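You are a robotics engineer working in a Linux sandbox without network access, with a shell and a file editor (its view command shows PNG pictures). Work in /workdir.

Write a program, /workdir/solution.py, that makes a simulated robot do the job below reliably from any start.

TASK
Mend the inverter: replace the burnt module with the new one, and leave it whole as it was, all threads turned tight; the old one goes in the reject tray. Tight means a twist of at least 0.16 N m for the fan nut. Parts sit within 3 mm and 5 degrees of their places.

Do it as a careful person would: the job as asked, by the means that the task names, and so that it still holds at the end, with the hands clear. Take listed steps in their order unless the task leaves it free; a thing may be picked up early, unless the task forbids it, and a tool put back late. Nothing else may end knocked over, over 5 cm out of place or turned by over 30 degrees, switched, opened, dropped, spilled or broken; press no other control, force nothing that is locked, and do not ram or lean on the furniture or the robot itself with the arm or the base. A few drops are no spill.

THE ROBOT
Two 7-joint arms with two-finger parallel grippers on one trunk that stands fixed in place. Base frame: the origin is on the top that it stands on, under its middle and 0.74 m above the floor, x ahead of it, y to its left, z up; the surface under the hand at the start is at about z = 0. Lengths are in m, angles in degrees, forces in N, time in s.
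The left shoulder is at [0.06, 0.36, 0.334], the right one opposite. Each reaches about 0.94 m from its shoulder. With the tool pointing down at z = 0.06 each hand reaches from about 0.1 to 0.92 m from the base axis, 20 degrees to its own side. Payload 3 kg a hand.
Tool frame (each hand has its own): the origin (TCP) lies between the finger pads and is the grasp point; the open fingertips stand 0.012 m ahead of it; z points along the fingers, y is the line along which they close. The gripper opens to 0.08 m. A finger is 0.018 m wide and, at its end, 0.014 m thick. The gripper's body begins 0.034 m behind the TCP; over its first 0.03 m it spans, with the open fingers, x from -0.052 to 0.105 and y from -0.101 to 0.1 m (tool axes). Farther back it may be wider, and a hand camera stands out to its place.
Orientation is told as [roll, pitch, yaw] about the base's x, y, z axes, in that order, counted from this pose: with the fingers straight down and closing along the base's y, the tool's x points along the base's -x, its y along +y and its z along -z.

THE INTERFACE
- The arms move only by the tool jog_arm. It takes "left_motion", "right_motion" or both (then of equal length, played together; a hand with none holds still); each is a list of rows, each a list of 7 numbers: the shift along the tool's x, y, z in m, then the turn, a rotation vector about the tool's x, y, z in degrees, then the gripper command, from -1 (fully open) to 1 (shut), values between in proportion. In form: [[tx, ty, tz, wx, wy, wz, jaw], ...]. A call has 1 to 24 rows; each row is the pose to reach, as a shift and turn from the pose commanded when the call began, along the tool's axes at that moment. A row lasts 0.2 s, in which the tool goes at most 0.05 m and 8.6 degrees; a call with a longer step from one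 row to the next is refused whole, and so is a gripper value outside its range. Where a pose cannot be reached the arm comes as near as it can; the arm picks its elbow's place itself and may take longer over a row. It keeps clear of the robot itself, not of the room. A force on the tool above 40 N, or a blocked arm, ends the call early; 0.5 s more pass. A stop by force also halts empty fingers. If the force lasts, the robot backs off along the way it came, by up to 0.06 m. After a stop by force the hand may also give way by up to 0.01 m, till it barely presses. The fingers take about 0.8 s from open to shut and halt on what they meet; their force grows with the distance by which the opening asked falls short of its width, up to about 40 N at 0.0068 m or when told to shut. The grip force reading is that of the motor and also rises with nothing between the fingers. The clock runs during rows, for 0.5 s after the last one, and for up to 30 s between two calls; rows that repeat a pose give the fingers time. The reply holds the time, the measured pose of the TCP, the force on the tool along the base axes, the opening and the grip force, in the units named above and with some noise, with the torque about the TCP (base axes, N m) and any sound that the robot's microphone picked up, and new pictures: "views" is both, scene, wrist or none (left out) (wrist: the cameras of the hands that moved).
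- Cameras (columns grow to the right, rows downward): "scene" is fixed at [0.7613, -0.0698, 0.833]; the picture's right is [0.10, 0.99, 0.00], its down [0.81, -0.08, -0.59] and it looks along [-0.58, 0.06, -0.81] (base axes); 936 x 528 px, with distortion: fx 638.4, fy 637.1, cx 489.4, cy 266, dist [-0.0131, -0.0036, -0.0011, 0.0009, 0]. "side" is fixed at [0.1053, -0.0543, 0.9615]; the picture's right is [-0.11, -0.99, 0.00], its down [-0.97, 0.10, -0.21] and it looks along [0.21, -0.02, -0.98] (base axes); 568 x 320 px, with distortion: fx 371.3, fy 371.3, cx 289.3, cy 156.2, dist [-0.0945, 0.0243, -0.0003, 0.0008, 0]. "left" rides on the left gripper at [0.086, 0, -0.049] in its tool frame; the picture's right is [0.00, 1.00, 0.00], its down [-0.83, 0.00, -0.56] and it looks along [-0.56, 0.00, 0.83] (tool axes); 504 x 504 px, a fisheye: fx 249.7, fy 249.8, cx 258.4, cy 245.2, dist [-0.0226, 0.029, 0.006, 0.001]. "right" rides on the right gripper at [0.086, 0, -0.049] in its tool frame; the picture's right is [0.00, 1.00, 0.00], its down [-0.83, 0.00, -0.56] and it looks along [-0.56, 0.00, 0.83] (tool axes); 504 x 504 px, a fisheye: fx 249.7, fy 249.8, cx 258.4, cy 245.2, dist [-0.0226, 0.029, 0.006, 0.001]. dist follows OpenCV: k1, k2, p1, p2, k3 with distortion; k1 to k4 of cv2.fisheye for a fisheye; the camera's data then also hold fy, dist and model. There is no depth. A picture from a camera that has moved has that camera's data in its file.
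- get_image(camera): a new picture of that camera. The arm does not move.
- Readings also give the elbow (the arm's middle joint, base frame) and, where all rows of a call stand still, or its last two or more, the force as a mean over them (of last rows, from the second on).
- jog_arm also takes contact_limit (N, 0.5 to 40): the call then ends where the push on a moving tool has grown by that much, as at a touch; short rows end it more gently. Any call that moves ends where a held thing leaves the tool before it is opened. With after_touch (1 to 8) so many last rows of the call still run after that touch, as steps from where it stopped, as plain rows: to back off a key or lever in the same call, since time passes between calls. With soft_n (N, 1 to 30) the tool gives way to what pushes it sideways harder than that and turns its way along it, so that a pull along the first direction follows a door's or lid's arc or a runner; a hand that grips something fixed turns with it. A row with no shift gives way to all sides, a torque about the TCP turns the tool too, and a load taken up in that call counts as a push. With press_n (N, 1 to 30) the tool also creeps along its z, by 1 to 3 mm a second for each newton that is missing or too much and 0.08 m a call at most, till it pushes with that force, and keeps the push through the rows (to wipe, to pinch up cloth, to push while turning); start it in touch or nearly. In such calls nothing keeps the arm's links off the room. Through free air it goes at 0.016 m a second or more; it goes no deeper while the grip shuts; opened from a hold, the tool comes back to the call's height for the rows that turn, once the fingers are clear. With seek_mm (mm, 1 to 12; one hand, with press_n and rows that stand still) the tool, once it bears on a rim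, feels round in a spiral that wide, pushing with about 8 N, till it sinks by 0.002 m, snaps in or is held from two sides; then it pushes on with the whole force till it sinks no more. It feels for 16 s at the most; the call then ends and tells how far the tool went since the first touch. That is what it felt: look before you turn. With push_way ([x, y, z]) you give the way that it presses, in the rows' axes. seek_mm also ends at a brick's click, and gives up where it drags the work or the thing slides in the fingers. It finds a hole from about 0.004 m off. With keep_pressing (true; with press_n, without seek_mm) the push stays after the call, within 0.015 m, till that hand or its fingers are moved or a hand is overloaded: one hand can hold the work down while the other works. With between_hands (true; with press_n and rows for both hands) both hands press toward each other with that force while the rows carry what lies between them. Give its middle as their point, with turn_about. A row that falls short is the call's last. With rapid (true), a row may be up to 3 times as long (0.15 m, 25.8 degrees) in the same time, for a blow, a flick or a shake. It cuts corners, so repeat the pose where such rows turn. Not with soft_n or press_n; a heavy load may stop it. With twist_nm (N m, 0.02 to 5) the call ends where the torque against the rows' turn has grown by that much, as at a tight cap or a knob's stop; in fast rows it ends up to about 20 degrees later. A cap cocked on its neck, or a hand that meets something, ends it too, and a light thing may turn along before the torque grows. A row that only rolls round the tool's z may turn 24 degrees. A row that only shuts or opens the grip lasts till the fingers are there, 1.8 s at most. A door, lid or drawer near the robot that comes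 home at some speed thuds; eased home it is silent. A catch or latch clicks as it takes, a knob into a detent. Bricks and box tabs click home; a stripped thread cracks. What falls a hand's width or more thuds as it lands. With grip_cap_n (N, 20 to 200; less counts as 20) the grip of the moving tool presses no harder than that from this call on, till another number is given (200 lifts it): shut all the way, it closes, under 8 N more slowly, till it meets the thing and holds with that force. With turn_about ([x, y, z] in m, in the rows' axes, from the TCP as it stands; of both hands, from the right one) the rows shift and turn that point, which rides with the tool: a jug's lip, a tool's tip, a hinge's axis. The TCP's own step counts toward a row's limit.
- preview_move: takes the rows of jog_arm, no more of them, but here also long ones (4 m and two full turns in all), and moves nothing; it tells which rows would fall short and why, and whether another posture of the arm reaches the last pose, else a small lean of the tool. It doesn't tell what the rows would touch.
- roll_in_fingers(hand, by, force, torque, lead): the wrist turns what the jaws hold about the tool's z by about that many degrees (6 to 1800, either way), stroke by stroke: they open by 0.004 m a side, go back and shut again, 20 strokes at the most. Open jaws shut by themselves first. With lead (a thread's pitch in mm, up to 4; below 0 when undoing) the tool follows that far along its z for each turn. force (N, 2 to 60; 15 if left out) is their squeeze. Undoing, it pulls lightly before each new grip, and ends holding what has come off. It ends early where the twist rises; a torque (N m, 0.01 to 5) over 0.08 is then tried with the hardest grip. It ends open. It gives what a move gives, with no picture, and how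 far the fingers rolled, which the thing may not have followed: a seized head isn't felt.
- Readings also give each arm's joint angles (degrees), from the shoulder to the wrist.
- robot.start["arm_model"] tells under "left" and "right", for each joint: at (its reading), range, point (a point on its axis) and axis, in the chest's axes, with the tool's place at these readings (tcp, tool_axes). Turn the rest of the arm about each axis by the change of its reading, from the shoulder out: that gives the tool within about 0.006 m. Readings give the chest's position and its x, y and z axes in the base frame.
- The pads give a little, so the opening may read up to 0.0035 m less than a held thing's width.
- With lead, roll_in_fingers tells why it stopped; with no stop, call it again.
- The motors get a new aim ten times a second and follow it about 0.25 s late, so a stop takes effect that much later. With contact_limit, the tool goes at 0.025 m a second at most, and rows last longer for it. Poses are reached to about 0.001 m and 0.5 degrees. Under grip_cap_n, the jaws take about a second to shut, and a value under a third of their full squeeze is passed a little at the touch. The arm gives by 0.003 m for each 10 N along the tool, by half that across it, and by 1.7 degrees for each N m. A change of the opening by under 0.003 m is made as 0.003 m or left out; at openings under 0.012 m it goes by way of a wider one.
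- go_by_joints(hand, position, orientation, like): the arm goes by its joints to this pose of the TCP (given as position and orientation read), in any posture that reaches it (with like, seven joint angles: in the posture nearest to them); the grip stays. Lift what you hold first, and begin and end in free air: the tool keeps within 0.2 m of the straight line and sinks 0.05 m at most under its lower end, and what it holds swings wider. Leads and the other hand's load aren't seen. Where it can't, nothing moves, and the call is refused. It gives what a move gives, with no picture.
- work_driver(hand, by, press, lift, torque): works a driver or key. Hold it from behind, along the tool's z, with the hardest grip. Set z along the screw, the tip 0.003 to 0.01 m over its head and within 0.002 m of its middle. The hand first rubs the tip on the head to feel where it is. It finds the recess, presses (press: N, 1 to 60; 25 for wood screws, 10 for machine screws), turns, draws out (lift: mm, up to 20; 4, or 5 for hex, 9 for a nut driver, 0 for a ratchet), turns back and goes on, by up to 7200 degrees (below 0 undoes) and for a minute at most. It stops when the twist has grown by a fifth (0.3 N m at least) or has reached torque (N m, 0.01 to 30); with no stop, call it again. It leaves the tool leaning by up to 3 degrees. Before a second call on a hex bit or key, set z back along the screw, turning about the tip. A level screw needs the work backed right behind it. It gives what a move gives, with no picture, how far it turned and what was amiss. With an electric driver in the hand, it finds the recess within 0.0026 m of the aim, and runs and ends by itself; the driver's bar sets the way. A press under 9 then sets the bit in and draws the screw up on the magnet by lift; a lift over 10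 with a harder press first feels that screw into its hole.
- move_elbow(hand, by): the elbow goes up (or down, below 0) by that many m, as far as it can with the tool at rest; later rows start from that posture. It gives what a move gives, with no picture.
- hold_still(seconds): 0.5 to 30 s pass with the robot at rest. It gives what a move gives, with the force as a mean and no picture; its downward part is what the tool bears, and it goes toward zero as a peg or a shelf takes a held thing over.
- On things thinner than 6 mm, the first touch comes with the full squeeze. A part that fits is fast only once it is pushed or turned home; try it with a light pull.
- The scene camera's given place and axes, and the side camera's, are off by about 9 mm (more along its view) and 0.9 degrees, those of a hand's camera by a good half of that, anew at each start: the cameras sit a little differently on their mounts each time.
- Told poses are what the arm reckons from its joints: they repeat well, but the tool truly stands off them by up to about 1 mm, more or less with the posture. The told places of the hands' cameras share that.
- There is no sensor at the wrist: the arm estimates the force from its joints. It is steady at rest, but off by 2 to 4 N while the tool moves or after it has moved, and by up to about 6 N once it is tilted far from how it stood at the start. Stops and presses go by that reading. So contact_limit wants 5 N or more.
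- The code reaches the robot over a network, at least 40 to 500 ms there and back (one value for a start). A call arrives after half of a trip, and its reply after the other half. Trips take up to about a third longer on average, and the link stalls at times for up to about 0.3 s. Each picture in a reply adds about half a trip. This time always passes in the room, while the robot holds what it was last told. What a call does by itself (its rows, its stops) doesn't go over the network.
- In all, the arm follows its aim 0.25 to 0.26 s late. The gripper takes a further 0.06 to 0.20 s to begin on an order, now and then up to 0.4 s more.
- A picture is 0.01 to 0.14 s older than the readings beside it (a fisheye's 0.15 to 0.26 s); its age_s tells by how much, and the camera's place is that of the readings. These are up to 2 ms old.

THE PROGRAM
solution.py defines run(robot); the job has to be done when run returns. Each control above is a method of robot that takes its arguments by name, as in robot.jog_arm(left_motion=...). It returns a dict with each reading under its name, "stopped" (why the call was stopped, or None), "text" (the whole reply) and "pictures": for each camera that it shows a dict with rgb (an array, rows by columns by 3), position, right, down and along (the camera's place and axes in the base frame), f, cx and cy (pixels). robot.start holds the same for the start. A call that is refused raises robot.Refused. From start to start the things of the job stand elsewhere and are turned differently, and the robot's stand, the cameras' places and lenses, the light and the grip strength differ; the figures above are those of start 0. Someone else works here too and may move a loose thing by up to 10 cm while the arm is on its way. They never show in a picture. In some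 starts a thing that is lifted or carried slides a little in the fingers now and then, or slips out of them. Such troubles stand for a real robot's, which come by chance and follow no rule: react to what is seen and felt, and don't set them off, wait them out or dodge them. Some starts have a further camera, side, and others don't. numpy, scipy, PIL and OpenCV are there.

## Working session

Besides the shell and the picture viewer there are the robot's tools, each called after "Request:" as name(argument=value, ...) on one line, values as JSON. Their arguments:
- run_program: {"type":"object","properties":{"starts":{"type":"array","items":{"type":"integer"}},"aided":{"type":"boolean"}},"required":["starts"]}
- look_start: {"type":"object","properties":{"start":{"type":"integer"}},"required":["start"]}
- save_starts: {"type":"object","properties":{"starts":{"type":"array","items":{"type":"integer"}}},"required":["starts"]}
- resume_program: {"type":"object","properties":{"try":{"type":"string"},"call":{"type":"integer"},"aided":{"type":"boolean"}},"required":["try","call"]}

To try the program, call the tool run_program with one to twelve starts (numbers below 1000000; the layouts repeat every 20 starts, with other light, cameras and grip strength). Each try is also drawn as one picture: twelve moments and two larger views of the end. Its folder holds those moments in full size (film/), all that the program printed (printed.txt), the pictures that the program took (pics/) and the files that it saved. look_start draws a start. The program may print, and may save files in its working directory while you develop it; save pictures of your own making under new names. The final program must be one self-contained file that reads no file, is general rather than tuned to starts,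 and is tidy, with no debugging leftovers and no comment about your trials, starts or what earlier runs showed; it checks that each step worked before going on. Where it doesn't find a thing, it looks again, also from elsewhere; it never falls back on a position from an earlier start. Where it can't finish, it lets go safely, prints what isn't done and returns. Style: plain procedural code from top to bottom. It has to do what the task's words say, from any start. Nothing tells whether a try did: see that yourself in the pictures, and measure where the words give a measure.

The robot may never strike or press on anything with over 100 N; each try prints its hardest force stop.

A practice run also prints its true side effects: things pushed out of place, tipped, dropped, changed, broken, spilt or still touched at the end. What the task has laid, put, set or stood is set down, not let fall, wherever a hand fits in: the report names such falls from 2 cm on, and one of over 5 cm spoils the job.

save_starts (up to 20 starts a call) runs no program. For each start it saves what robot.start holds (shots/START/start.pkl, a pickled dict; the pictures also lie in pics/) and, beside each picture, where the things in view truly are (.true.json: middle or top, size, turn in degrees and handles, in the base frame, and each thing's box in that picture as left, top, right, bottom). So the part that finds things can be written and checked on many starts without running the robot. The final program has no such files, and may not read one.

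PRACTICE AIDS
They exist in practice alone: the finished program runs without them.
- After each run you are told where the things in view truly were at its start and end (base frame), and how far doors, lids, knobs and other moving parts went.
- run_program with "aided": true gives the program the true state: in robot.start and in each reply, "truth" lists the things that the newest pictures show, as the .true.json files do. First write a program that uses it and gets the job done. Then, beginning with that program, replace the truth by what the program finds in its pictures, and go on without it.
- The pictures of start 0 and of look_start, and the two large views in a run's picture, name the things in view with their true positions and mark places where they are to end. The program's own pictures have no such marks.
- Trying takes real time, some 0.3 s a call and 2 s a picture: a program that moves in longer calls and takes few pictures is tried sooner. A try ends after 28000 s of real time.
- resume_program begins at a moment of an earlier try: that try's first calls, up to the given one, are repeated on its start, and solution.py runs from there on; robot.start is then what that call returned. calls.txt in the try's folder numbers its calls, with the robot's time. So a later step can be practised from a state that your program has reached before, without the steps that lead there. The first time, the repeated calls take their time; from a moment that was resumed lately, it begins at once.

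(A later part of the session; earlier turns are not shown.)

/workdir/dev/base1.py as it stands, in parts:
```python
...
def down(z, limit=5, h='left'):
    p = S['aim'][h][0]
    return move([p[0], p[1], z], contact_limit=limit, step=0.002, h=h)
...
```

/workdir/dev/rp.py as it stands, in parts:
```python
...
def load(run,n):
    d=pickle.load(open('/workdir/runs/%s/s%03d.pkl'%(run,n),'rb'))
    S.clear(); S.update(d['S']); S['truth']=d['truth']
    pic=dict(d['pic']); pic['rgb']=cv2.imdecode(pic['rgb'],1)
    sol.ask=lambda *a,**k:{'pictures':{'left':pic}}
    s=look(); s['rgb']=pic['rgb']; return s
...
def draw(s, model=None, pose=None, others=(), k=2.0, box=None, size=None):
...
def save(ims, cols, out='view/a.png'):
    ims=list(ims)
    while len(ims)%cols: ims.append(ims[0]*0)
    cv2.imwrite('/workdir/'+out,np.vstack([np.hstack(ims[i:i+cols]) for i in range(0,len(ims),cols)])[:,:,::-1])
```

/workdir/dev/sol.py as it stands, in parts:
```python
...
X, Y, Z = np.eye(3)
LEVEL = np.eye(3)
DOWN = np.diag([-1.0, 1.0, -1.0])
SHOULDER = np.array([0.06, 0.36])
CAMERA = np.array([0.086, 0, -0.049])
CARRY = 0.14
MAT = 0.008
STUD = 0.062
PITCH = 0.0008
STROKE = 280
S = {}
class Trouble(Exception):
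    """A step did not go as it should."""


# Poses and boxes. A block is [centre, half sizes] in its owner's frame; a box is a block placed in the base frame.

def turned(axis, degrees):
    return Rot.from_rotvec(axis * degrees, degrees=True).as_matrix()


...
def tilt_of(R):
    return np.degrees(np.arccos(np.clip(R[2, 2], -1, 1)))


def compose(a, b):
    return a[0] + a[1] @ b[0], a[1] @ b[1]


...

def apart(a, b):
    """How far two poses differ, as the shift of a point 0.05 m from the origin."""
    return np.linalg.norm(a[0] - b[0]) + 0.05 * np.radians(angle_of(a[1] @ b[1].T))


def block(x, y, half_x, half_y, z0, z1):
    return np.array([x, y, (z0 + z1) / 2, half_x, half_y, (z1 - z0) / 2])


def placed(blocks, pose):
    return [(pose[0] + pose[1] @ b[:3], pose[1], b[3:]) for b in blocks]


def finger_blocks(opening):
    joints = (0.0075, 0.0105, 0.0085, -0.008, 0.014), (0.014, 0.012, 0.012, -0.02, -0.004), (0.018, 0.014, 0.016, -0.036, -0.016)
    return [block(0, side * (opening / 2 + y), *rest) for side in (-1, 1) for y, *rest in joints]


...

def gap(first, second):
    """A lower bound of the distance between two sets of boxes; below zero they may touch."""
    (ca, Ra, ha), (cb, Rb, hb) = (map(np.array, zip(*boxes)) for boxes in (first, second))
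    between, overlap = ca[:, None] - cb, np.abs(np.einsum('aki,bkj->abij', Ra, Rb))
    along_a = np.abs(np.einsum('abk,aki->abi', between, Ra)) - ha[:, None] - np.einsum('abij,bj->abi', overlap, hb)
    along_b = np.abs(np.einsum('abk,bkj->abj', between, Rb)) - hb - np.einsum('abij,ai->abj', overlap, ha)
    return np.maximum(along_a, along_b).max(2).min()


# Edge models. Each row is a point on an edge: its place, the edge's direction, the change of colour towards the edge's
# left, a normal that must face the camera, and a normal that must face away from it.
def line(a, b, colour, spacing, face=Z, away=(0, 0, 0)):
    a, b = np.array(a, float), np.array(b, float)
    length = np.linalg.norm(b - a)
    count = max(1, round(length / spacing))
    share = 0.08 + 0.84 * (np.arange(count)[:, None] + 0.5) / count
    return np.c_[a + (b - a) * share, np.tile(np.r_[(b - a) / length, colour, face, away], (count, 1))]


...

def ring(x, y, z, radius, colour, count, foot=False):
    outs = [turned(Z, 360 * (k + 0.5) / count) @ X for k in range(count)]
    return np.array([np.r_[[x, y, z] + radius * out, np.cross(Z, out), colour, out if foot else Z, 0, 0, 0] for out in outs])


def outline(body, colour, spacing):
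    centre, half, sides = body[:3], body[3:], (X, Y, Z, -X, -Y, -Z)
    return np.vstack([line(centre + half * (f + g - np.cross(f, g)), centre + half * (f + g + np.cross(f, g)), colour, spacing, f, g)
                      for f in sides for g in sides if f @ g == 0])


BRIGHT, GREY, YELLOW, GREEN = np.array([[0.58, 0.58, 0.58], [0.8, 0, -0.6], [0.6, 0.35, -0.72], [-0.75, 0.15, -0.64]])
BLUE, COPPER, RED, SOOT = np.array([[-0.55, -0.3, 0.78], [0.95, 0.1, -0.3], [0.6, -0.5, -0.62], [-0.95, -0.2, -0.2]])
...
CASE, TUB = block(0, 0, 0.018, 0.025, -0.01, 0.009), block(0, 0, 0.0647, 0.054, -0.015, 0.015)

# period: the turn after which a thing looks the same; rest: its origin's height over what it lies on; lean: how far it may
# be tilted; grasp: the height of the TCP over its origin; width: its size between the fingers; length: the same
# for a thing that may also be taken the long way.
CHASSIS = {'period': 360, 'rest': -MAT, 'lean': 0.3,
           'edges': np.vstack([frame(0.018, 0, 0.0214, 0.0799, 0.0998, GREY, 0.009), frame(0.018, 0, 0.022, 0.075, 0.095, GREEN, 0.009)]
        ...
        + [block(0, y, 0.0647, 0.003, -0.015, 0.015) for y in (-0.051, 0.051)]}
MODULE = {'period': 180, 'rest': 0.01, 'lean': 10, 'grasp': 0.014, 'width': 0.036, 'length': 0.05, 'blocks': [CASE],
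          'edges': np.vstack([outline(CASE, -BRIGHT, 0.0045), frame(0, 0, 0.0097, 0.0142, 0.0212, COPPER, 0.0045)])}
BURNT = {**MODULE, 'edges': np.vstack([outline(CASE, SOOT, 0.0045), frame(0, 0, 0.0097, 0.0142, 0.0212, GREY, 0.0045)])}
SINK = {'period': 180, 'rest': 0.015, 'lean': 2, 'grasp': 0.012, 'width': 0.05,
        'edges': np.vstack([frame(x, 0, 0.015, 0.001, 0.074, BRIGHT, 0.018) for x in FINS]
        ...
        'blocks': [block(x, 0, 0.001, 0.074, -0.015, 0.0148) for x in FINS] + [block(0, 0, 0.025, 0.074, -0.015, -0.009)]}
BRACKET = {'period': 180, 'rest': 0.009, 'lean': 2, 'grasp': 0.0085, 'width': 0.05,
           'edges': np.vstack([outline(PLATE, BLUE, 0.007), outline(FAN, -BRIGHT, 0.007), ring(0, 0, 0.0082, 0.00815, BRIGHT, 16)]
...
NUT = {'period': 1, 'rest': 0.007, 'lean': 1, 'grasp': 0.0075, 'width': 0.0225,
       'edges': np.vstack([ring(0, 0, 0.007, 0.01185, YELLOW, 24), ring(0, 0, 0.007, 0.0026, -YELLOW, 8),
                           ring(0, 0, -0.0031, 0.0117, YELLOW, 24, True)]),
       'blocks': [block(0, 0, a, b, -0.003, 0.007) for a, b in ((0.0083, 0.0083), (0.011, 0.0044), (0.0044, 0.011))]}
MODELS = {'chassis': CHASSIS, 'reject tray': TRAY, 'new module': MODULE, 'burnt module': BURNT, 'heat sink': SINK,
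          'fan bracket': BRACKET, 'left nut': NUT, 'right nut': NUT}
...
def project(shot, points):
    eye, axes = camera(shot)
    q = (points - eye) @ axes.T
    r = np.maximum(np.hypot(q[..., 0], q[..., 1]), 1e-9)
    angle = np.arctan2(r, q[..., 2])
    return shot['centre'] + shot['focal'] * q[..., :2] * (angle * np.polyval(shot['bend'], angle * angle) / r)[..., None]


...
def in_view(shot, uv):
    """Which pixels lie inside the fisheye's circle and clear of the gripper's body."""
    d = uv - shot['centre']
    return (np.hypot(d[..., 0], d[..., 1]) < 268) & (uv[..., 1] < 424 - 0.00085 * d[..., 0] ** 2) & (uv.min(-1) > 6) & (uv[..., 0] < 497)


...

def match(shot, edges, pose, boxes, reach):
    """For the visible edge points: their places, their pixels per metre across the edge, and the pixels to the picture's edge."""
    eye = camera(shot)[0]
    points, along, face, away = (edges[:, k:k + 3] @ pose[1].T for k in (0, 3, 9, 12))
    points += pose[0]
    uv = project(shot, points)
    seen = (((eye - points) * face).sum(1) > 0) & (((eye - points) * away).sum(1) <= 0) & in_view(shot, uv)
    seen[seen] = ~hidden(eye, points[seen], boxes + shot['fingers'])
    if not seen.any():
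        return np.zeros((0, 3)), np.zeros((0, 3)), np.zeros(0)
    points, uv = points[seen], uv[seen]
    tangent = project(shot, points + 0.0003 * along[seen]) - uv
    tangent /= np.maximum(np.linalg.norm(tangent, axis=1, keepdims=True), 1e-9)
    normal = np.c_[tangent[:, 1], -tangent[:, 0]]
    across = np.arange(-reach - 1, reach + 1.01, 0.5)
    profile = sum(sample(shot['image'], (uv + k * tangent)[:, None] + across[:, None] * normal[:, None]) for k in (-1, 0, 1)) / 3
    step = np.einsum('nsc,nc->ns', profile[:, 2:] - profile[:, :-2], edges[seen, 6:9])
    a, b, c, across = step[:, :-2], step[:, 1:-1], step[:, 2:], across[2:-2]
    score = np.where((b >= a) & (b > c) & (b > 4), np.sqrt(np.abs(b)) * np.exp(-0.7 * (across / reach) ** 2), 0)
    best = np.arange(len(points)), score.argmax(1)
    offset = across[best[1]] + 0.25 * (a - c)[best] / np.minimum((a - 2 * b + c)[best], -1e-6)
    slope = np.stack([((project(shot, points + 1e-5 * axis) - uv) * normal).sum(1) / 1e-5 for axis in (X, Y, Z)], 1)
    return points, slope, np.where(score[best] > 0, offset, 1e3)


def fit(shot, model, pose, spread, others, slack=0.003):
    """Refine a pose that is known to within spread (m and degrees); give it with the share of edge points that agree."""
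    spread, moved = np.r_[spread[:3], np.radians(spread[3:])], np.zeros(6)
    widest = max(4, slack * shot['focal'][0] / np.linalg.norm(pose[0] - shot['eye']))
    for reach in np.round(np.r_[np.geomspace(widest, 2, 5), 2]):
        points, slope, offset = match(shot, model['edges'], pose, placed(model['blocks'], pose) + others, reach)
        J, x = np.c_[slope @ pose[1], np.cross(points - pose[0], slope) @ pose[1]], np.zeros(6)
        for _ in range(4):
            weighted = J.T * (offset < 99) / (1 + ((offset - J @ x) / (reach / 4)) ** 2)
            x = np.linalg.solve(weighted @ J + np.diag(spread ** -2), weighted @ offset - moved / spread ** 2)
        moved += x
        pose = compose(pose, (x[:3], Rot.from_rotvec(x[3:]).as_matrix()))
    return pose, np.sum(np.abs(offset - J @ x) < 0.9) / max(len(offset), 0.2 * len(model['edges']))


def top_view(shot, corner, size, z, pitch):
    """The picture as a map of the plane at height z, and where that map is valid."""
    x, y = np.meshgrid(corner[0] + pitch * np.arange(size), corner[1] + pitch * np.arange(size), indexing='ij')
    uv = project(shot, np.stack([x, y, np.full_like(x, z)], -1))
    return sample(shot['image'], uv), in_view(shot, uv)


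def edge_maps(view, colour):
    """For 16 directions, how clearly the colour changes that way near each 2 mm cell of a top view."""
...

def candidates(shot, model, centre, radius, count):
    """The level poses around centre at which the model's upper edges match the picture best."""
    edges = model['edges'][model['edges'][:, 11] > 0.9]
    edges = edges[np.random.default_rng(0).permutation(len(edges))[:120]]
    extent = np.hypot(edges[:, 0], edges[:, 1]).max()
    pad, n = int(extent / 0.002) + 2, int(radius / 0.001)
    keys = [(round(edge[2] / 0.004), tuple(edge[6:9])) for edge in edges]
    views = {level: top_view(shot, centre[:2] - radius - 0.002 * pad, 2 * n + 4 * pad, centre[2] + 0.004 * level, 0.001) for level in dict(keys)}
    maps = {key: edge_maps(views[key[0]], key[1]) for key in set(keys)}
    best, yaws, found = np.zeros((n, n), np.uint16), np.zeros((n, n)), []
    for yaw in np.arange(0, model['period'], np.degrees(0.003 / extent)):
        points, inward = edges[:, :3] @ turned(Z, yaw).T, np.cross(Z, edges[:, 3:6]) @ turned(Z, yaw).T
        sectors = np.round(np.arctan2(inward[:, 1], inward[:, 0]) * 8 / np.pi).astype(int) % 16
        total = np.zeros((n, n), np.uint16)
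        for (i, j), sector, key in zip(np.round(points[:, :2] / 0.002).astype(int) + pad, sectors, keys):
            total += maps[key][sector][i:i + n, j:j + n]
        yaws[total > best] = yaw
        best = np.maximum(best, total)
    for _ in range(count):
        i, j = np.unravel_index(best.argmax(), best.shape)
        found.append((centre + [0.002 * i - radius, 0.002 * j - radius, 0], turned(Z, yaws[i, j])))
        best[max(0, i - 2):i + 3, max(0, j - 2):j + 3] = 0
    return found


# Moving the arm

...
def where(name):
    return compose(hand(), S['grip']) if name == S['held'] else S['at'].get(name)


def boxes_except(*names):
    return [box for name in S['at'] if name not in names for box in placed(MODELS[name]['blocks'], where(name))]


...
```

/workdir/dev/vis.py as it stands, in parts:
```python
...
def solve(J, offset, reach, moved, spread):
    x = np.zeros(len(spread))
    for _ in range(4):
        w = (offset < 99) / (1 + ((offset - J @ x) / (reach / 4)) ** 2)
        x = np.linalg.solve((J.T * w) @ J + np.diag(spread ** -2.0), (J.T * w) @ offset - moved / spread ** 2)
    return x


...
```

```bash
cd /workdir && n=$(grep -n ">> place_in_tray" runs/023_start17/log.txt | head -1 | cut -d: -f1); sed -n "$((n-3)),$((n+48))p" runs/023_start17/log.txt | cut -c1-300
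```

```text
182 t341 jog n1 [253.8, -54.9, 48.9] [0.1, 0.3, -89.5] F[0.5, -1.3, 0.1] T0.07 w35.3 37.9 [51,21,11,144,-15,17,-14] 
183 t343 jog n5 [254.4, -55.2, 61.3] [0.1, 0.3, -89.5] F[0.7, -0.2, -1.6] T-0.02 w35.3 38.1 [50,18,13,144,-13,19,-15] ['heard: pop']
184 t345 jog n5 [253.5, -54.5, 139.8] [0.2, 0.2, -89.6] F[2.1, -2.0, -0.8] T0.03 w35.3 37.8 [46,5,18,146,-4,29,-22] 
>> place_in_tray ['burnt module']
  preview ['left hand would fall short: row 4, 5 (row 4: the arm would meet the other arm; short by 0.05 m and 5.0 degrees; no clear posture reaches the last pose from here; it does with the tool turned by [-26.0']
  preview ['left hand would fall short: row 4, 5 (row 4: the arm would meet the other arm; short by 0.05 m and 0.0 degrees; no clear posture reaches the last pose from here)']
  preview ['left hand would fall short: row 4, 5 (row 4: the arm would meet the other arm; short by 0.05 m and 5.0 degrees; no clear posture reaches the last pose from here; it does with the tool turned by [-7.0,']
  preview ['left hand would fall short: row 8, 9 (row 8: the arm would meet the other arm; short by 0.04 m and 19.0 degrees; no clear posture reaches the last pose from here; it does with the tool turned by [-7.0']
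  preview ['left hand would fall short: row 4, 5 (row 4: the arm would meet the other arm; short by 0.039 m and 0.0 degrees; no clear posture reaches the last pose from here)']
  preview ['left hand would fall short: row 5, 6 (row 5: the arm would meet the other arm; short by 0.053 m and 0.0 degrees; no clear posture reaches the last pose from here)']
  preview ['left hand would fall short: row 9, 10, 11 (row 9: the arm would meet the other arm; short by 0.005 m and 3.0 degrees; no clear posture reaches the last pose from here)']
  preview ['left hand would fall short: row 9, 10, 11 (row 9: the arm would meet the other arm; short by 0.017 m and 9.0 degrees; no clear posture reaches the last pose from here)']
  preview ['left hand would fall short: row 10, 11 (row 10: the arm would meet the other arm; short by 0.025 m and 276.0 degrees; no clear posture reaches the last pose from here)']
  preview ['left hand would fall short: row 5, 6 (row 5: the arm would meet the other arm; short by 0.055 m and 5.0 degrees; no clear posture reaches the last pose from here)']
  preview ['left hand would fall short: row 4, 5 (row 4: the arm would meet the other arm; short by 0.04 m and 8.0 degrees; another posture of the arm reaches the last pose)']
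  preview ['left hand would fall short: row 5, 6 (row 5: the arm would meet the other arm; short by 0.043 m and 12.0 degrees; another posture of the arm reaches the last pose)']
  preview ['left hand would fall short: row 5, 6 (row 5: the arm would meet the other arm; short by 0.055 m and 5.0 degrees; another posture of the arm reaches the last pose)']
  preview ['left hand would fall short: row 7, 8 (row 7: the arm would meet the other arm; short by 0.038 m and 14.0 degrees; another posture of the arm reaches the last pose)']
  preview ['left hand would fall short: row 4, 5 (row 4: the arm would meet the other arm; short by 0.05 m and 9.0 degrees; no clear posture reaches the last pose from here; it does with the tool turned by [-26.0']
  preview ['left hand would fall short: row 4, 5 (row 4: the arm would meet the other arm; short by 0.039 m and 4.0 degrees; no clear posture reaches the last pose from here; it does with the tool turned by [-4.0']
  preview ['left hand would fall short: row 7, 8, 9 (row 7: the arm would meet the other arm; short by 0.007 m and 3.0 degrees; no clear posture reaches the last pose from here; it does with the tool turned by [-']
  preview ['left hand would fall short: row 5, 6 (row 5: the arm would meet the other arm; short by 0.052 m and 15.0 degrees; no clear posture reaches the last pose from here)']
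  preview ['left hand would fall short: row 4, 5 (row 4: the arm would meet the other arm; short by 0.039 m and 4.0 degrees; no clear posture reaches the last pose from here; it does with the tool turned by [-7.0']
  preview ['left hand would fall short: row 6, 7 (row 6: the arm would meet the other arm; short by 0.051 m and 19.0 degrees; no clear posture reaches the last pose from here; it does with the tool turned by [-7.']
  preview ['left hand would fall short: row 8, 9 (row 8: the arm would meet the other arm; short by 0.032 m and 16.0 degrees; no clear posture reaches the last pose from here; it does with the tool turned by [-7.']
  preview ['every row is in reach']
<< place_in_tray [262.2, -371.8, 22.0] y-60.1 t0.0
207 t355 jog n11 [263.2, -371.6, 140.2] [0.2, -0.3, -150.0] F[1.8, 0.4, 1.6] T0.1 w35.3 37.7 [38,75,71,65,-68,79,-51] 
  shot 24
  inhand burnt module True [0.95, 0.95, 0.95, 0.95] slide [0.2, -1.5, 0.1] [-0.8, -0.1, -0.3] [262.0, -372.6, 126.3] y-60.3 t1.1 err [-0.0, -0.6, -0.7] yaw -60.0 tilt 1
  see reject tray 0.016 True [0.83, 0.81, 0.57] [235.4, -372.1, 20.2] y-0.1 t0.1 err [-1.6, -2.1, -2.8] yaw 0.0 tilt 0 0.1s
>> set_down []
209 t360 jog n19 [263.1, -371.5, 51.7] [-0.2, 0.6, -150.0] F[0.8, -0.6, -0.9] T0.0 w35.3 38.0 [40,82,66,62,-71,74,-51] 
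210 t363 jog n12 [262.9, -371.6, 36.1] [-0.3, 1.0, -150.0] F[-0.2, -0.5, 2.3] T-0.01 w35.3 37.7 [42,83,65,61,-71,73,-52] ["stopped in row 11 (left hand): the force on the tool changed by as much as was asked; the commanded pose now lies on the row's line, as far along as the tool got"]
211 t364 jog n1 [263.8, -370.7, 36.1] [-0.3, 1.0, -150.0] F[-1.0, -0.2, 1.3] T-0.01 w49.3 0.1 [41,83,65,62,-71,73,-52] 
212 t366 jog n4 [263.5, -371.3, 55.8] [-0.3, 1.0, -150.0] F[0.1, -1.0, 0.3] T-0.06 w49.3 0.1 [41,81,65,62,-70,74,-52] 
213 t368 jog n6 [263.1, -370.9, 131.7] [-0.3, 0.9, -150.0] F[0.2, -1.0, 1.4] T0.05 w49.3 0.1 [37,82,79,64,-78,85,-50] 
!! set_down the hand fell short of its goal
!! reject the hand fell short of its goal
>> withdraw []
214 t369 jog n1 [262.9, -370.8, 131.6] [0.1, 1.2, -150.0] F[0.2, -1.1, 1.4] T0.06 w63.3 0.0 [37,82,79,65,-78,84,-50] 
215 t370 jog n2 [262.9, -370.8, 131.6] [0.1, 1.2, -150.0] F[0.3, -1.1, 1.3] T0.06 w63.3 0.1 [37,82,79,65,-78,84,-50] 
!! withdraw the hand fell short of its goal
>> withdraw []
216 t371 jog n1 [262.9, -370.8, 131.6] [0.1, 1.2, -150.0] F[0.3, -1.1, 1.3] T0.06 w77.3 0.0 [37,82,79,65,-78,84,-50] 
217 t372 jog n2 [262.9, -370.8, 131.6] [0.1, 1.2, -150.0] F[0.3, -1.1, 1.2] T0.06 w77.3 0.1 [37,82,79,65,-78,84,-50] 
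!! withdraw the hand fell short of its goal
>> put_down_here []
218 t374 jog n1 [262.9, -370.8, 131.5] [0.1, 1.2, -150.0] F[0.2, -1.2, 1.3] T0.06 w80.1 0.0 [37,82,79,65,-78,84,-50] 
219 t374 jog n2 [262.9, -370.8, 131.5] [0.1, 1.2, -150.0] F[0.2, -1.1, 1.3] T0.06 w80.1 0.1 [37,82,79,65,-78,84,-50] 
!! put_down_here the hand fell short of its goal
>> reject ['burnt module']
```

```bash
cd /workdir/dev && cp sol.py sol_024.py && python - <<'E'
import re
s=open('sol.py').read()
def rep(a,b,new):
    global s
    i=s.index(a); j=s.index(b,i) if b else len(s)
    s=s[:i]+new+s[j:]
def sub(a,b):
    global s
    assert s.count(a)==1,(a,s.count(a)); s=s.replace(a,b)

sub('''CARRY = 0.14
''','''CARRY = 0.14
LEANS = -28, 48
ASKEW = 25
''')
sub('''    """A step did not go as it should."""
''','''    """A step did not go as it should."""


class Missing(Trouble):
    """A thing has been looked for everywhere in vain."""
''')
sub("return Rot.from_rotvec(axis * degrees, degrees=True).as_matrix()","return cv2.Rodrigues(axis * np.radians(degrees))[0]")
sub('''def compose(a, b):''','''def lean_of(R):
    """How far a frame is tilted about its own y axis."""
    return np.degrees(np.arctan2(-R[2, 0], R[2, 2]))


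def compose(a, b):''')
sub('''def apart(a, b):''','''def rotated(pose, R):
    return pose[0], pose[1] @ R


def apart(a, b):''')
sub('''def finger_blocks(opening):''','''def lowest(boxes):
    return min(centre[2] - np.abs(R[2]) @ half for centre, R, half in boxes)


def finger_blocks(opening):''')
rep('def gap(first','# Edge models','''def gaps(first, second):
    """For each of the second boxes, a lower bound of its distance from the first ones; below zero they may touch."""
    (ca, Ra, ha), (cb, Rb, hb) = (map(np.array, zip(*boxes)) for boxes in (first, second))
    between, overlap = ca[:, None] - cb, np.abs(Ra.transpose(0, 2, 1)[:, None] @ Rb)
    along_a = np.abs(between @ Ra) - ha[:, None] - np.einsum('abij,bj->abi', overlap, hb)
    along_b = np.abs(np.einsum('abk,bkj->abj', between, Rb)) - hb - np.einsum('abij,ai->abj', overlap, ha)
    return np.maximum(along_a, along_b).max(2).min(0)


def gap(first, second):
    return gaps(first, second).min()


''')
rep('def ring(','def outline(','''def ring(x, y, z, radius, colour, count, face=Z):
    spokes = [turned(Z, 360 * (k + 0.5) / count) @ X for k in range(count)]
    return np.array([np.r_[[x, y, z] + radius * out, np.cross(face, out), colour, face, 0, 0, 0] for out in spokes])


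def drum(radius, z0, z1, colour, count):
    """A cylinder from any side: the rim of its nearer end, and the rest of its silhouette."""
    rows = []
    for near, far, end in ((z1, z0, Z), (z0, z1, -Z)):
        rows.append(ring(0, 0, near, radius, colour, count, end))
        for out in (turned(Z, 360 * k / count) @ X for k in range(count)):
            facets = [turned(end, side * 180 / count) @ out for side in (-1, 1)]
            rows.append(np.r_[radius * out + far * Z, np.cross(end, out), colour, out, -end])
            rows.append(line(radius * out + far * Z, radius * out + near * Z, colour, 0.003, *facets))
    return np.vstack(rows)


''')
rep('# period: the turn','CHASSIS =','''ANY_WAY = np.arange(0, 180, 15), np.arange(-90, 91, 22.5), np.arange(-180, 180, 22.5)
LENGTHWISE = np.arange(0, 180, 3.6), np.arange(-30, 31, 7.5), np.arange(-75, 76, 15)

# period: the turn after which a thing looks the same; rest: its origin's height over what it lies on; lean: how well its
# tilt is known; grasp: the height of the TCP over its origin; spans: its size between the fingers, for each turn of the hand
# by which it can be taken; falls: the yaws, pitches and rolls at which it may come to lie.
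''')
sub("'width': 0.036, 'length': 0.05, 'blocks': [CASE],","'spans': {-90: 0.036, 0: 0.05}, 'falls': ANY_WAY, 'blocks': [CASE],")
sub("'grasp': 0.012, 'width': 0.05,","'grasp': 0.012, 'spans': {-90: 0.05}, 'falls': LENGTHWISE,")
sub("'grasp': 0.0085, 'width': 0.05,","'grasp': 0.0085, 'spans': {-90: 0.05, 0: 0.05}, 'falls': LENGTHWISE,")
rep("NUT = {","MODELS =","""NUT = {'period': 1, 'rest': 0.007, 'lean': 1, 'grasp': 0.0075, 'spans': {-90: 0.0225},
       'falls': (range(0, 360, 20), range(0, 181, 15), [0]),
       'edges': np.vstack([drum(0.0118, -0.003, 0.007, YELLOW, 24), ring(0, 0, -0.007, 0.0057, BRIGHT, 12, -Z)]
                          + [ring(0, 0, 0.007 * side, 0.0026, -YELLOW, 8, side * Z) for side in (-1, 1)]),
       'blocks': [block(0, 0, a, b, -0.003, 0.007) for a, b in ((0.0083, 0.0083), (0.011, 0.0044), (0.0044, 0.011))]
       + [block(0, 0, 0.004, 0.004, -0.007, -0.003)]}
""")
rep('def fit(shot','def top_view','''def fit(shots, model, pose, spread, others, slack=0.003):
    """Refine a pose that is known to within spread (m and degrees).

    Give it with the share of edge points that agree with the pictures, and by how many they outnumber the rest.
    """
    spread, moved = np.r_[spread[:3], np.radians(spread[3:])], np.zeros(6)
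    widest = max(4, slack * shots[0]['focal'][0] / np.linalg.norm(pose[0] - shots[0]['eye']))
    for reach in np.round(np.r_[np.geomspace(widest, 2, 5), 2]):
        boxes = placed(model['blocks'], pose) + others
        points, slope, offset = map(np.concatenate, zip(*(match(shot, model['edges'], pose, boxes, reach) for shot in shots)))
        J, x = np.c_[slope @ pose[1], np.cross(points - pose[0], slope) @ pose[1]], np.zeros(6)
        for _ in range(4):
            weighted = J.T * (offset < 99) / (1 + ((offset - J @ x) / (reach / 4)) ** 2)
            x = np.linalg.solve(weighted @ J + np.diag(spread ** -2), weighted @ offset - moved / spread ** 2)
        moved += x
        pose = compose(pose, (x[:3], Rot.from_rotvec(x[3:]).as_matrix()))
    agreeing = np.sum(np.abs(offset - J @ x) < 0.9)
    return pose, agreeing / max(len(offset), 24 + 8 * len(shots)), 2 * agreeing - len(offset)


def best_of(fits, rank=1):
    return max(fits, key=lambda found: found[rank], default=(None, 0))[:2]


''')
rep('def candidates(','# Moving the arm','''def template(edges, kinds, R, sight, count):
    """Edge points that show along a line of sight, each as a kind of colour, a direction, a 4 mm level and a 2 mm cell."""
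    points, along, face, away = (edges[:, k:k + 3] @ R.T for k in (0, 3, 9, 12))
    along -= along[:, 2:] * sight / sight[2]
    sectors = np.round(np.arctan2(along[:, 0], -along[:, 1]) * 8 / np.pi + 8 * (edges[:, 6:9].sum(1) < 0)) % 16
    cells = np.round(np.c_[kinds, sectors, points[:, 2] / 0.004, points[:, :2] / 0.002]).astype(int)
    return np.resize(cells[(face @ sight > 0.001) & (away @ sight < 0.001)], (count, 5))


def candidates(shots, model, centre, radius, count, fallen=False):
    """The poses around centre that match the pictures best: level ones, or for a fallen thing, any at or above centre."""
    edges = np.random.default_rng(0).permutation(model['edges'])
    colours, kinds = np.unique(edges[:, 6:9] * np.sign(edges[:, 6:9].sum(1, keepdims=True)), axis=0, return_inverse=True)
    extent = np.linalg.norm(edges[:, :3], axis=1).max()
    pad, n, heights = int(extent / 0.002) + 2, int(radius / 0.001), 26 if fallen else 1
    angles = model['falls'] if fallen else (np.arange(0, model['period'], np.degrees(0.003 / extent)), [0], [0])
    turns = [turned(Z, yaw) @ turned(X, pitch) @ turned(Y, roll) for yaw, pitch, roll in product(*angles)]
    templates, stacks = [], []
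    for shot in shots:
        cells = np.array([template(edges, kinds.ravel(), R, shot['eye'] - centre if fallen else Z, 150 // len(shots)) for R in turns])
        floor = cells[..., 2].min()
        stack = np.zeros((len(colours), 16, cells[..., 2].max() - floor + heights, n + 2 * pad, n + 2 * pad), np.uint8)
        for kind, level in {(kind, level + k) for kind, level in np.unique(cells[..., [0, 2]].reshape(-1, 2), axis=0) for k in range(heights)}:
            if -0.004 < centre[2] + 0.004 * level < 0.13:
                view = top_view(shot, centre[:2] - radius - 0.002 * pad, 2 * n + 4 * pad, centre[2] + 0.004 * level, 0.001)
                stack[kind, :, level - floor] = edge_maps(view, colours[kind])
        templates.append(cells + [0, 0, -floor, pad, pad])
        stacks.append(stack)
    best, chosen, found = np.zeros((heights, n, n), np.uint16), np.zeros((heights, n, n), int), []
    for number in range(len(turns)):
        total = np.zeros_like(best)
        for cells, stack in zip(templates, stacks):
            for kind, sector, level, i, j in cells[number].tolist():
                total += stack[kind, sector, level:level + heights, i:i + n, j:j + n]
        chosen[total > best] = number
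        best = np.maximum(best, total)
    for _ in range(count):
        k, i, j = np.unravel_index(best.argmax(), best.shape)
        found.append((centre + [0.002 * i - radius, 0.002 * j - radius, 0.004 * k], turns[chosen[k, i, j]]))
        best[max(0, k - 2):k + 3, max(0, i - 2):i + 3, max(0, j - 2):j + 3] = 0
    return found


''')
open('sol.py','w').write(s)
E
cat > t12.py <<'E'
from rp import *
cases=[('13','new module',8,(0.395,-0.109,0.018),0),('13','left nut',13,(.354,.107,.09),0),('13','right nut',18,(.307,-.044,.029),0),('13','fan bracket',23,(.347,.019,.091),5),
('14','left nut',10,(.325,.128,.015),0),('14','right nut',15,(.294,-.154,.019),90),('14','fan bracket',20,(.344,-.009,.069),53),('3','new module',8,(.287,-.075,.026),18),('3','left nut',13,(.21,.077,.015),180),
('3','right nut',18,(.26,-.024,.029),0),('3','fan bracket',23,(.301,.022,.091),5),('6','fan bracket',12,(.3,.062,.084),0),('7','new module',8,(.268,-.164,.022),8),('7','left nut',13,(.354,.057,.09),0),('7','right nut',18,(.409,-.242,.015),0)]
import resource
ims=[]
for st,name,n,p,tilt in cases:
    if len(sys.argv)>1 and sys.argv[1] not in name: continue
    shots=[load('024_start'+st,n+k) for k in range(3)]
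    model=MODELS[name]; c=np.array(S['reading']['left_position']); p=np.array(p)
    if np.abs(c-p)[:2].max()>.08: c=p+[.03,.03,0]
    keep={k:v for k,v in S['at'].items() if k in S['fitted'] or k in('chassis','reject tray')}; S['at']=keep
    others=boxes_except(name); t0=time.time()
    starts=candidates(shots,model,np.r_[c[:2],.007],.09,8,True); t1=time.time()
    starts+=[rotated(s,turned(X,180)) for s in starts]
    fits=[sol.fit(shots,model,s,np.array([.005,.005,.005,15,15,15]),others,.005) for s in starts]
    fits=[f for f in fits if all(np.linalg.norm(f[0][0]-where(o)[0])>.015 for o in S['at'] if o!=name and MODELS[o]['blocks'] is model['blocks'])]
    fits.sort(key=lambda f:-f[2])
    print(st,name,tilt,'%.0f+%.0fs'%(t1-t0,time.time()-t1),' | '.join('%s t%.0f q%.2f s%d'%(np.round((f[0][0]-p)*1e3).astype(int),tilt_of(f[0][1]),f[1],f[2]) for f in [fits[0]]+[f for f in fits if np.linalg.norm(f[0][0]-fits[0][0][0])>.006 or f[0][1][:,2]@fits[0][0][1][:,2]<.9][:3]),flush=True)
    big=model is not NUT
    ims+=[draw(s,model,fits[0][0],others,k=1.0 if big else 4,size=240 if big else 60) for s in shots]
save(ims,6); print(resource.getrusage(resource.RUSAGE_SELF).ru_maxrss)
E
python t12.py nut
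```

```text
13 left nut 0 8+1s [0 0 0] t0 q0.94 s129 | [0 0 4] t179 q0.66 s58 | [0 0 4] t179 q0.65 s55 | [0 0 4] t180 q0.64 s53
13 right nut 0 8+1s [0 0 0] t3 q0.88 s111 | [0 0 4] t180 q0.61 s41 | [0 0 4] t178 q0.60 s38 | [0 0 4] t179 q0.60 s37
14 left nut 0 7+0s [0 0 0] t1 q0.90 s114 | [0 0 3] t175 q0.64 s51 | [0 0 4] t178 q0.63 s46 | [0 0 4] t177 q0.63 s46
14 right nut 90 8+0s [ 82 112  25] t2 q0.39 s-12 | [83 83 26] t4 q0.39 s-13 | [-4 -4 -7] t40 q0.43 s-20 | [ 2 -5 -3] t58 q0.39 s-33
3 left nut 180 8+1s [0 0 0] t179 q0.83 s115 | [ 0 -1 -4] t4 q0.82 s89 | [ 0  0 -4] t1 q0.81 s87 | [ 0  0 -4] t2 q0.82 s86
3 right nut 0 8+0s [0 0 0] t1 q0.91 s115 | [0 0 4] t179 q0.62 s41 | [0 0 4] t178 q0.60 s34 | [0 0 4] t171 q0.52 s7
7 left nut 0 10+1s [0 0 0] t1 q0.97 s139 | [0 0 4] t179 q0.67 s63 | [0 0 4] t179 q0.66 s59 | [ 73 -71 -43] t171 q0.30 s-39
7 right nut 0 7+0s [-1 -1 -1] t2 q0.91 s123 | [-1 -1  3] t178 q0.65 s54 | [-1 -1  3] t176 q0.64 s50 | [-1 -1  3] t178 q0.63 s49
168680
```

```bash
cd /workdir/dev && cat > t13.py <<'E'
from rp import *
shots=[load('024_start14',15+k) for k in range(3)]
name='right nut'; model=NUT; p=np.array((.294,-.154,.019))
keep={k:v for k,v in S['at'].items() if k in S['fitted'] or k in('chassis','reject tray')}; S['at']=keep
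others=boxes_except(name)
fits=[sol.fit(shots,model,(p,turned(Z,y)@turned(X,90)),np.array([.005,.005,.005,15,15,15]),others,.005) for y in range(0,360,20)]
fits.sort(key=lambda f:-f[2])
for f in fits[:8]: print(np.round((f[0][0]-p)*1e3,1),np.round(f[0][1][:,2],2),round(f[1],2),f[2])
for c in candidates(shots,model,np.r_[.3388,-.0799,.007],.09,8,True): print(np.round((c[0]-p)*1e3),np.round(c[1][:,2],2))
save([draw(s,model,fits[0][0],others,k=8,size=50) for s in shots]+[draw(s,None,fits[0][0],others,k=8,size=50) for s in shots],3)
E
python t13.py
```

```text
[-0.2 -0.6  1. ] [-0.58  0.82  0.01] 0.46 -12
[-0.1 -0.6  0.8] [-0.59  0.8   0.01] 0.45 -15
[ 0.1 -0.7  0.6] [-0.63  0.77  0.02] 0.43 -21
[-2.5  2.2  0.4] [ 0.65 -0.76  0.  ] 0.42 -27
[-2.3  1.9  0.6] [ 0.72 -0.69 -0.01] 0.4 -34
[-1.  -1.5 -0.7] [-0.14  0.96  0.25] 0.28 -66
[-3.7 -0.1 -1.3] [0.35 0.89 0.29] 0.27 -67
[-1.  -3.3 -0.3] [0.84 0.53 0.15] 0.27 -69
[-1. -2.  0.] [-0.24  0.66  0.71]
[ 83. 110.  28.] [-0.22  0.13  0.97]
[81. 80. 32.] [ 0.   -0.26 -0.97]
[1. 4. 8.] [-0.25 -0.04 -0.97]
[ 83. 140.  28.] [-0.22  0.13  0.97]
[ -1.  -4. -12.] [-0.09  0.24  0.97]
[ 5. -2.  0.] [-0.56  0.66  0.5 ]
[-5.  4.  0.] [ 0.45 -0.54  0.71]
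```

View /workdir/view/a.png

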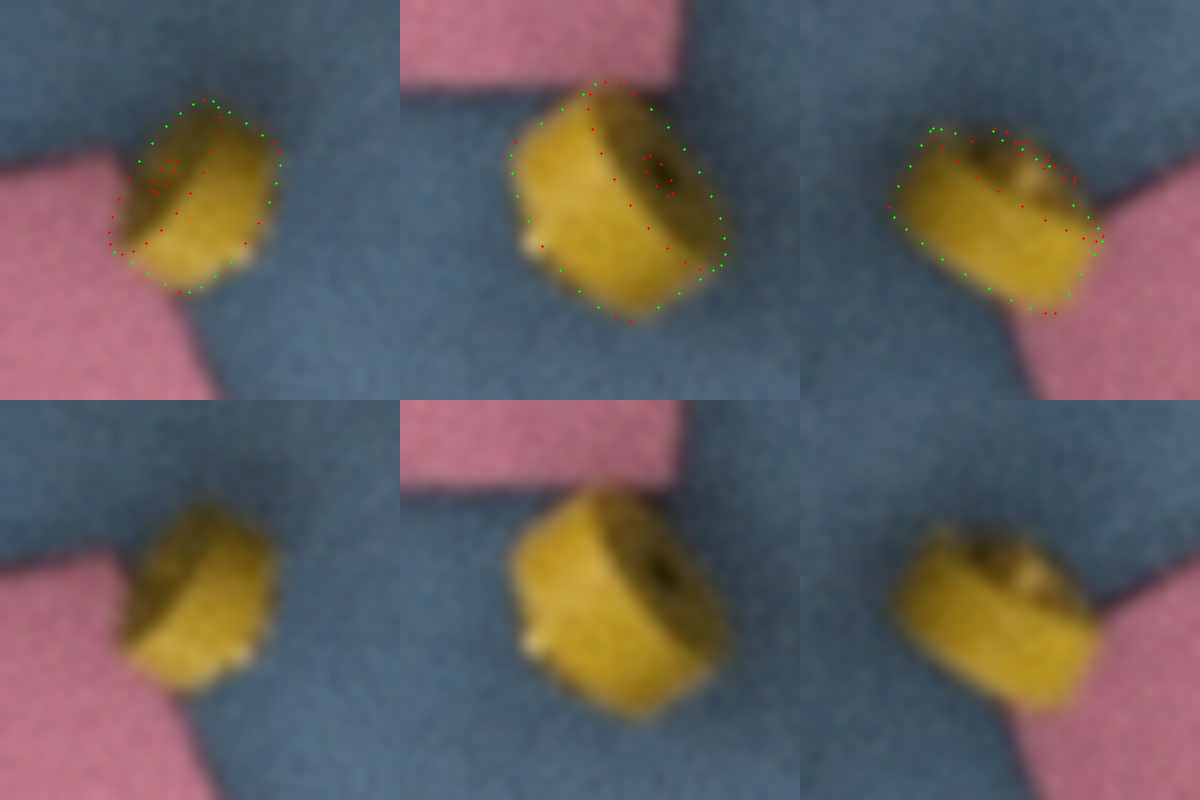

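```bash
cd /workdir/dev && cat > ed.py <<'E'
s=open('/workdir/dev/sol.py').read()
def rep(a,b,new):
    global s
    assert s.count(a)==1,(a,s.count(a))
    i=s.index(a); j=s.index(b,i) if b else len(s)
    s=s[:i]+new+s[j:]
def sub(a,b):
    global s
    assert s.count(a)==1,(a,s.count(a)); s=s.replace(a,b)
def done(): open('/workdir/dev/sol.py','w').write(s)
E
python - <<'E'
from ed import *
rep('# Edge models.','def outline(','''# Edge models. Each row is a point on an edge: its place, the edge's direction and the change of colour towards the edge's left.
# Three more vectors tell when it shows: the first must face the camera, the second face away, the third not point down.

def edge(point, along, colour, face=Z, away=NIL, lit=NIL):
    return np.r_[point, along, colour, face, away, lit]


def line(a, b, colour, spacing, *when):
    a, b = np.array(a, float), np.array(b, float)
    length = np.linalg.norm(b - a)
    count = max(1, round(length / spacing))
    return [edge(a + (b - a) * (0.08 + 0.84 * (k + 0.5) / count), (b - a) / length, colour, *when) for k in range(count)]


def frame(x, y, z, half_x, half_y, colour, spacing):
    corners = [(x + i * half_x, y + j * half_y, z) for i, j in ((-1, -1), (1, -1), (1, 1), (-1, 1))]
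    return np.vstack([line(corners[k - 1], corners[k], colour, spacing) for k in range(4)])


def spokes(count):
    return [turned(Z, 360 * (k + 0.5) / count) @ X for k in range(count)]


def ring(x, y, z, radius, colour, count, face=Z):
    return [edge([x, y, z] + radius * out, np.cross(face, out), colour, face) for out in spokes(count)]


def drum(radius, z0, z1, colour, count):
    """A cylinder from any side: its silhouette, and the rim of its nearer end, where the side that is more lit is brighter."""
    rows = []
    for out, (near, far, end) in product(spokes(count), ((z1, z0, Z), (z0, z1, -Z))):
        rim, along = radius * out + near * Z, np.cross(end, out)
        rows += [edge(rim, along, colour, end, out), edge(rim, -along, colour, out, end),
                 edge(rim, along, colour, end, -out, end - out), edge(rim, -along, colour, end, -out, out - end)]
        rows += line(radius * out + far * Z, rim, colour, 0.003, *(turned(end, side * 180 / count) @ out for side in (-1, 1)))
    return rows


''')
sub('LEVEL = np.eye(3)\n','NIL, LEVEL = np.zeros(3), np.eye(3)\n')
sub('''ring(0, 0, -0.007, 0.0057, BRIGHT, 12, -Z)]''','''drum(0.0057, -0.007, -0.003, COPPER, 12)]''')
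sub('''    points, along, face, away = (edges[:, k:k + 3] @ pose[1].T for k in (0, 3, 9, 12))
    points += pose[0]
    uv = project(shot, points)
    seen = (((eye - points) * face).sum(1) > 0) & (((eye - points) * away).sum(1) <= 0) & in_view(shot, uv)
''','''    points, along = pose[0] + edges[:, :3] @ pose[1].T, edges[:, 3:6] @ pose[1].T
    uv = project(shot, points)
    seen = showing(edges, pose[1], eye - points) & in_view(shot, uv)
''')
sub('''def match(shot''','''def showing(edges, R, sight):
    face, away, lit = (edges[:, k:k + 3] @ R.T for k in (9, 12, 15))
    return ((face * sight).sum(1) > 1e-6) & ((away * sight).sum(1) < 1e-6) & (lit[:, 2] >= 0)


def match(shot''')
sub('''    points, along, face, away = (edges[:, k:k + 3] @ R.T for k in (0, 3, 9, 12))
''','''    points, along = edges[:, :3] @ R.T, edges[:, 3:6] @ R.T
''')
sub("cells[(face @ sight > 0.001) & (away @ sight < 0.001)]","cells[showing(edges, R, sight)]")
done()
E
python t13.py; python t12.py nut
```

```text
[-0.4 -0.7  0.1] [-0.58  0.82 -0.01] 0.57 24
[-0.4 -0.7  0.1] [-0.57  0.82 -0.01] 0.56 21
[-0.2 -0.8 -0.2] [-0.61  0.79 -0.01] 0.53 12
[-2.7  1.8 -0.6] [ 0.62 -0.78  0.05] 0.47 -11
[-2.3  1.4 -0.2] [ 0.73 -0.69 -0.  ] 0.4 -39
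[-0.9 -1.1  0.7] [-0.12  0.99 -0.04] 0.33 -57
[0.5 1.1 0.9] [-0.9   0.43  0.11] 0.31 -66
[-1.4  1.5  0.1] [ 0.47 -0.87  0.14] 0.32 -69
[-1.  0.  4.] [ 0.17 -0.2  -0.97]
[ 83. 110.  28.] [-0.25  0.04  0.97]
[83. 80. 28.] [-0.25  0.04  0.97]
[-1. -4. -8.] [-0.45  0.54  0.71]
[ 81. 140.  32.] [ 0.    0.26 -0.97]
[ 11. 148.  80.] [0. 0. 1.]
[1. 6. 8.] [-0.49  0.09  0.87]
[  9. 150.  68.] [ 0.    0.26 -0.97]
13 left nut 0 9+1s [0 0 0] t0 q0.94 s129 | [0 0 4] t179 q0.58 s33 | [0 0 4] t180 q0.57 s30 | [0 0 4] t180 q0.57 s29
13 right nut 0 8+0s [0 0 0] t1 q0.86 s107 | [0 0 4] t180 q0.55 s22 | [0 0 4] t179 q0.54 s17 | [0 0 4] t179 q0.53 s12
14 left nut 0 8+0s [0 0 0] t2 q0.90 s116 | [0 0 4] t178 q0.57 s29 | [0 0 4] t178 q0.56 s26 | [0 0 4] t178 q0.56 s23
14 right nut 90 7+0s [80 80 24] t10 q0.42 s-5 | [-4 -3 -6] t38 q0.42 s-22 | [-3  4  1] t16 q0.36 s-40 | [80 81 28] t168 q0.23 s-51
3 left nut 180 6+0s [0 0 0] t179 q0.75 s97 | [ 0  0 -4] t1 q0.83 s92 | [ 0  0 -4] t1 q0.82 s86 | [-1 -1 -4] t4 q0.82 s83
3 right nut 0 7+0s [0 0 0] t1 q0.91 s116 | [0 0 4] t179 q0.56 s22 | [0 0 4] t178 q0.55 s21 | [0 0 4] t179 q0.55 s18
7 left nut 0 7+0s [0 0 0] t1 q0.98 s141 | [0 0 4] t179 q0.59 s36 | [0 0 4] t179 q0.59 s36 | [0 0 4] t179 q0.58 s33
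7 right nut 0 6+0s [-1 -1 -1] t3 q0.91 s123 | [-1 -1  3] t177 q0.57 s28 | [-1 -1  3] t178 q0.57 s28 | [-1 -1  3] t173 q0.55 s21
168016
```

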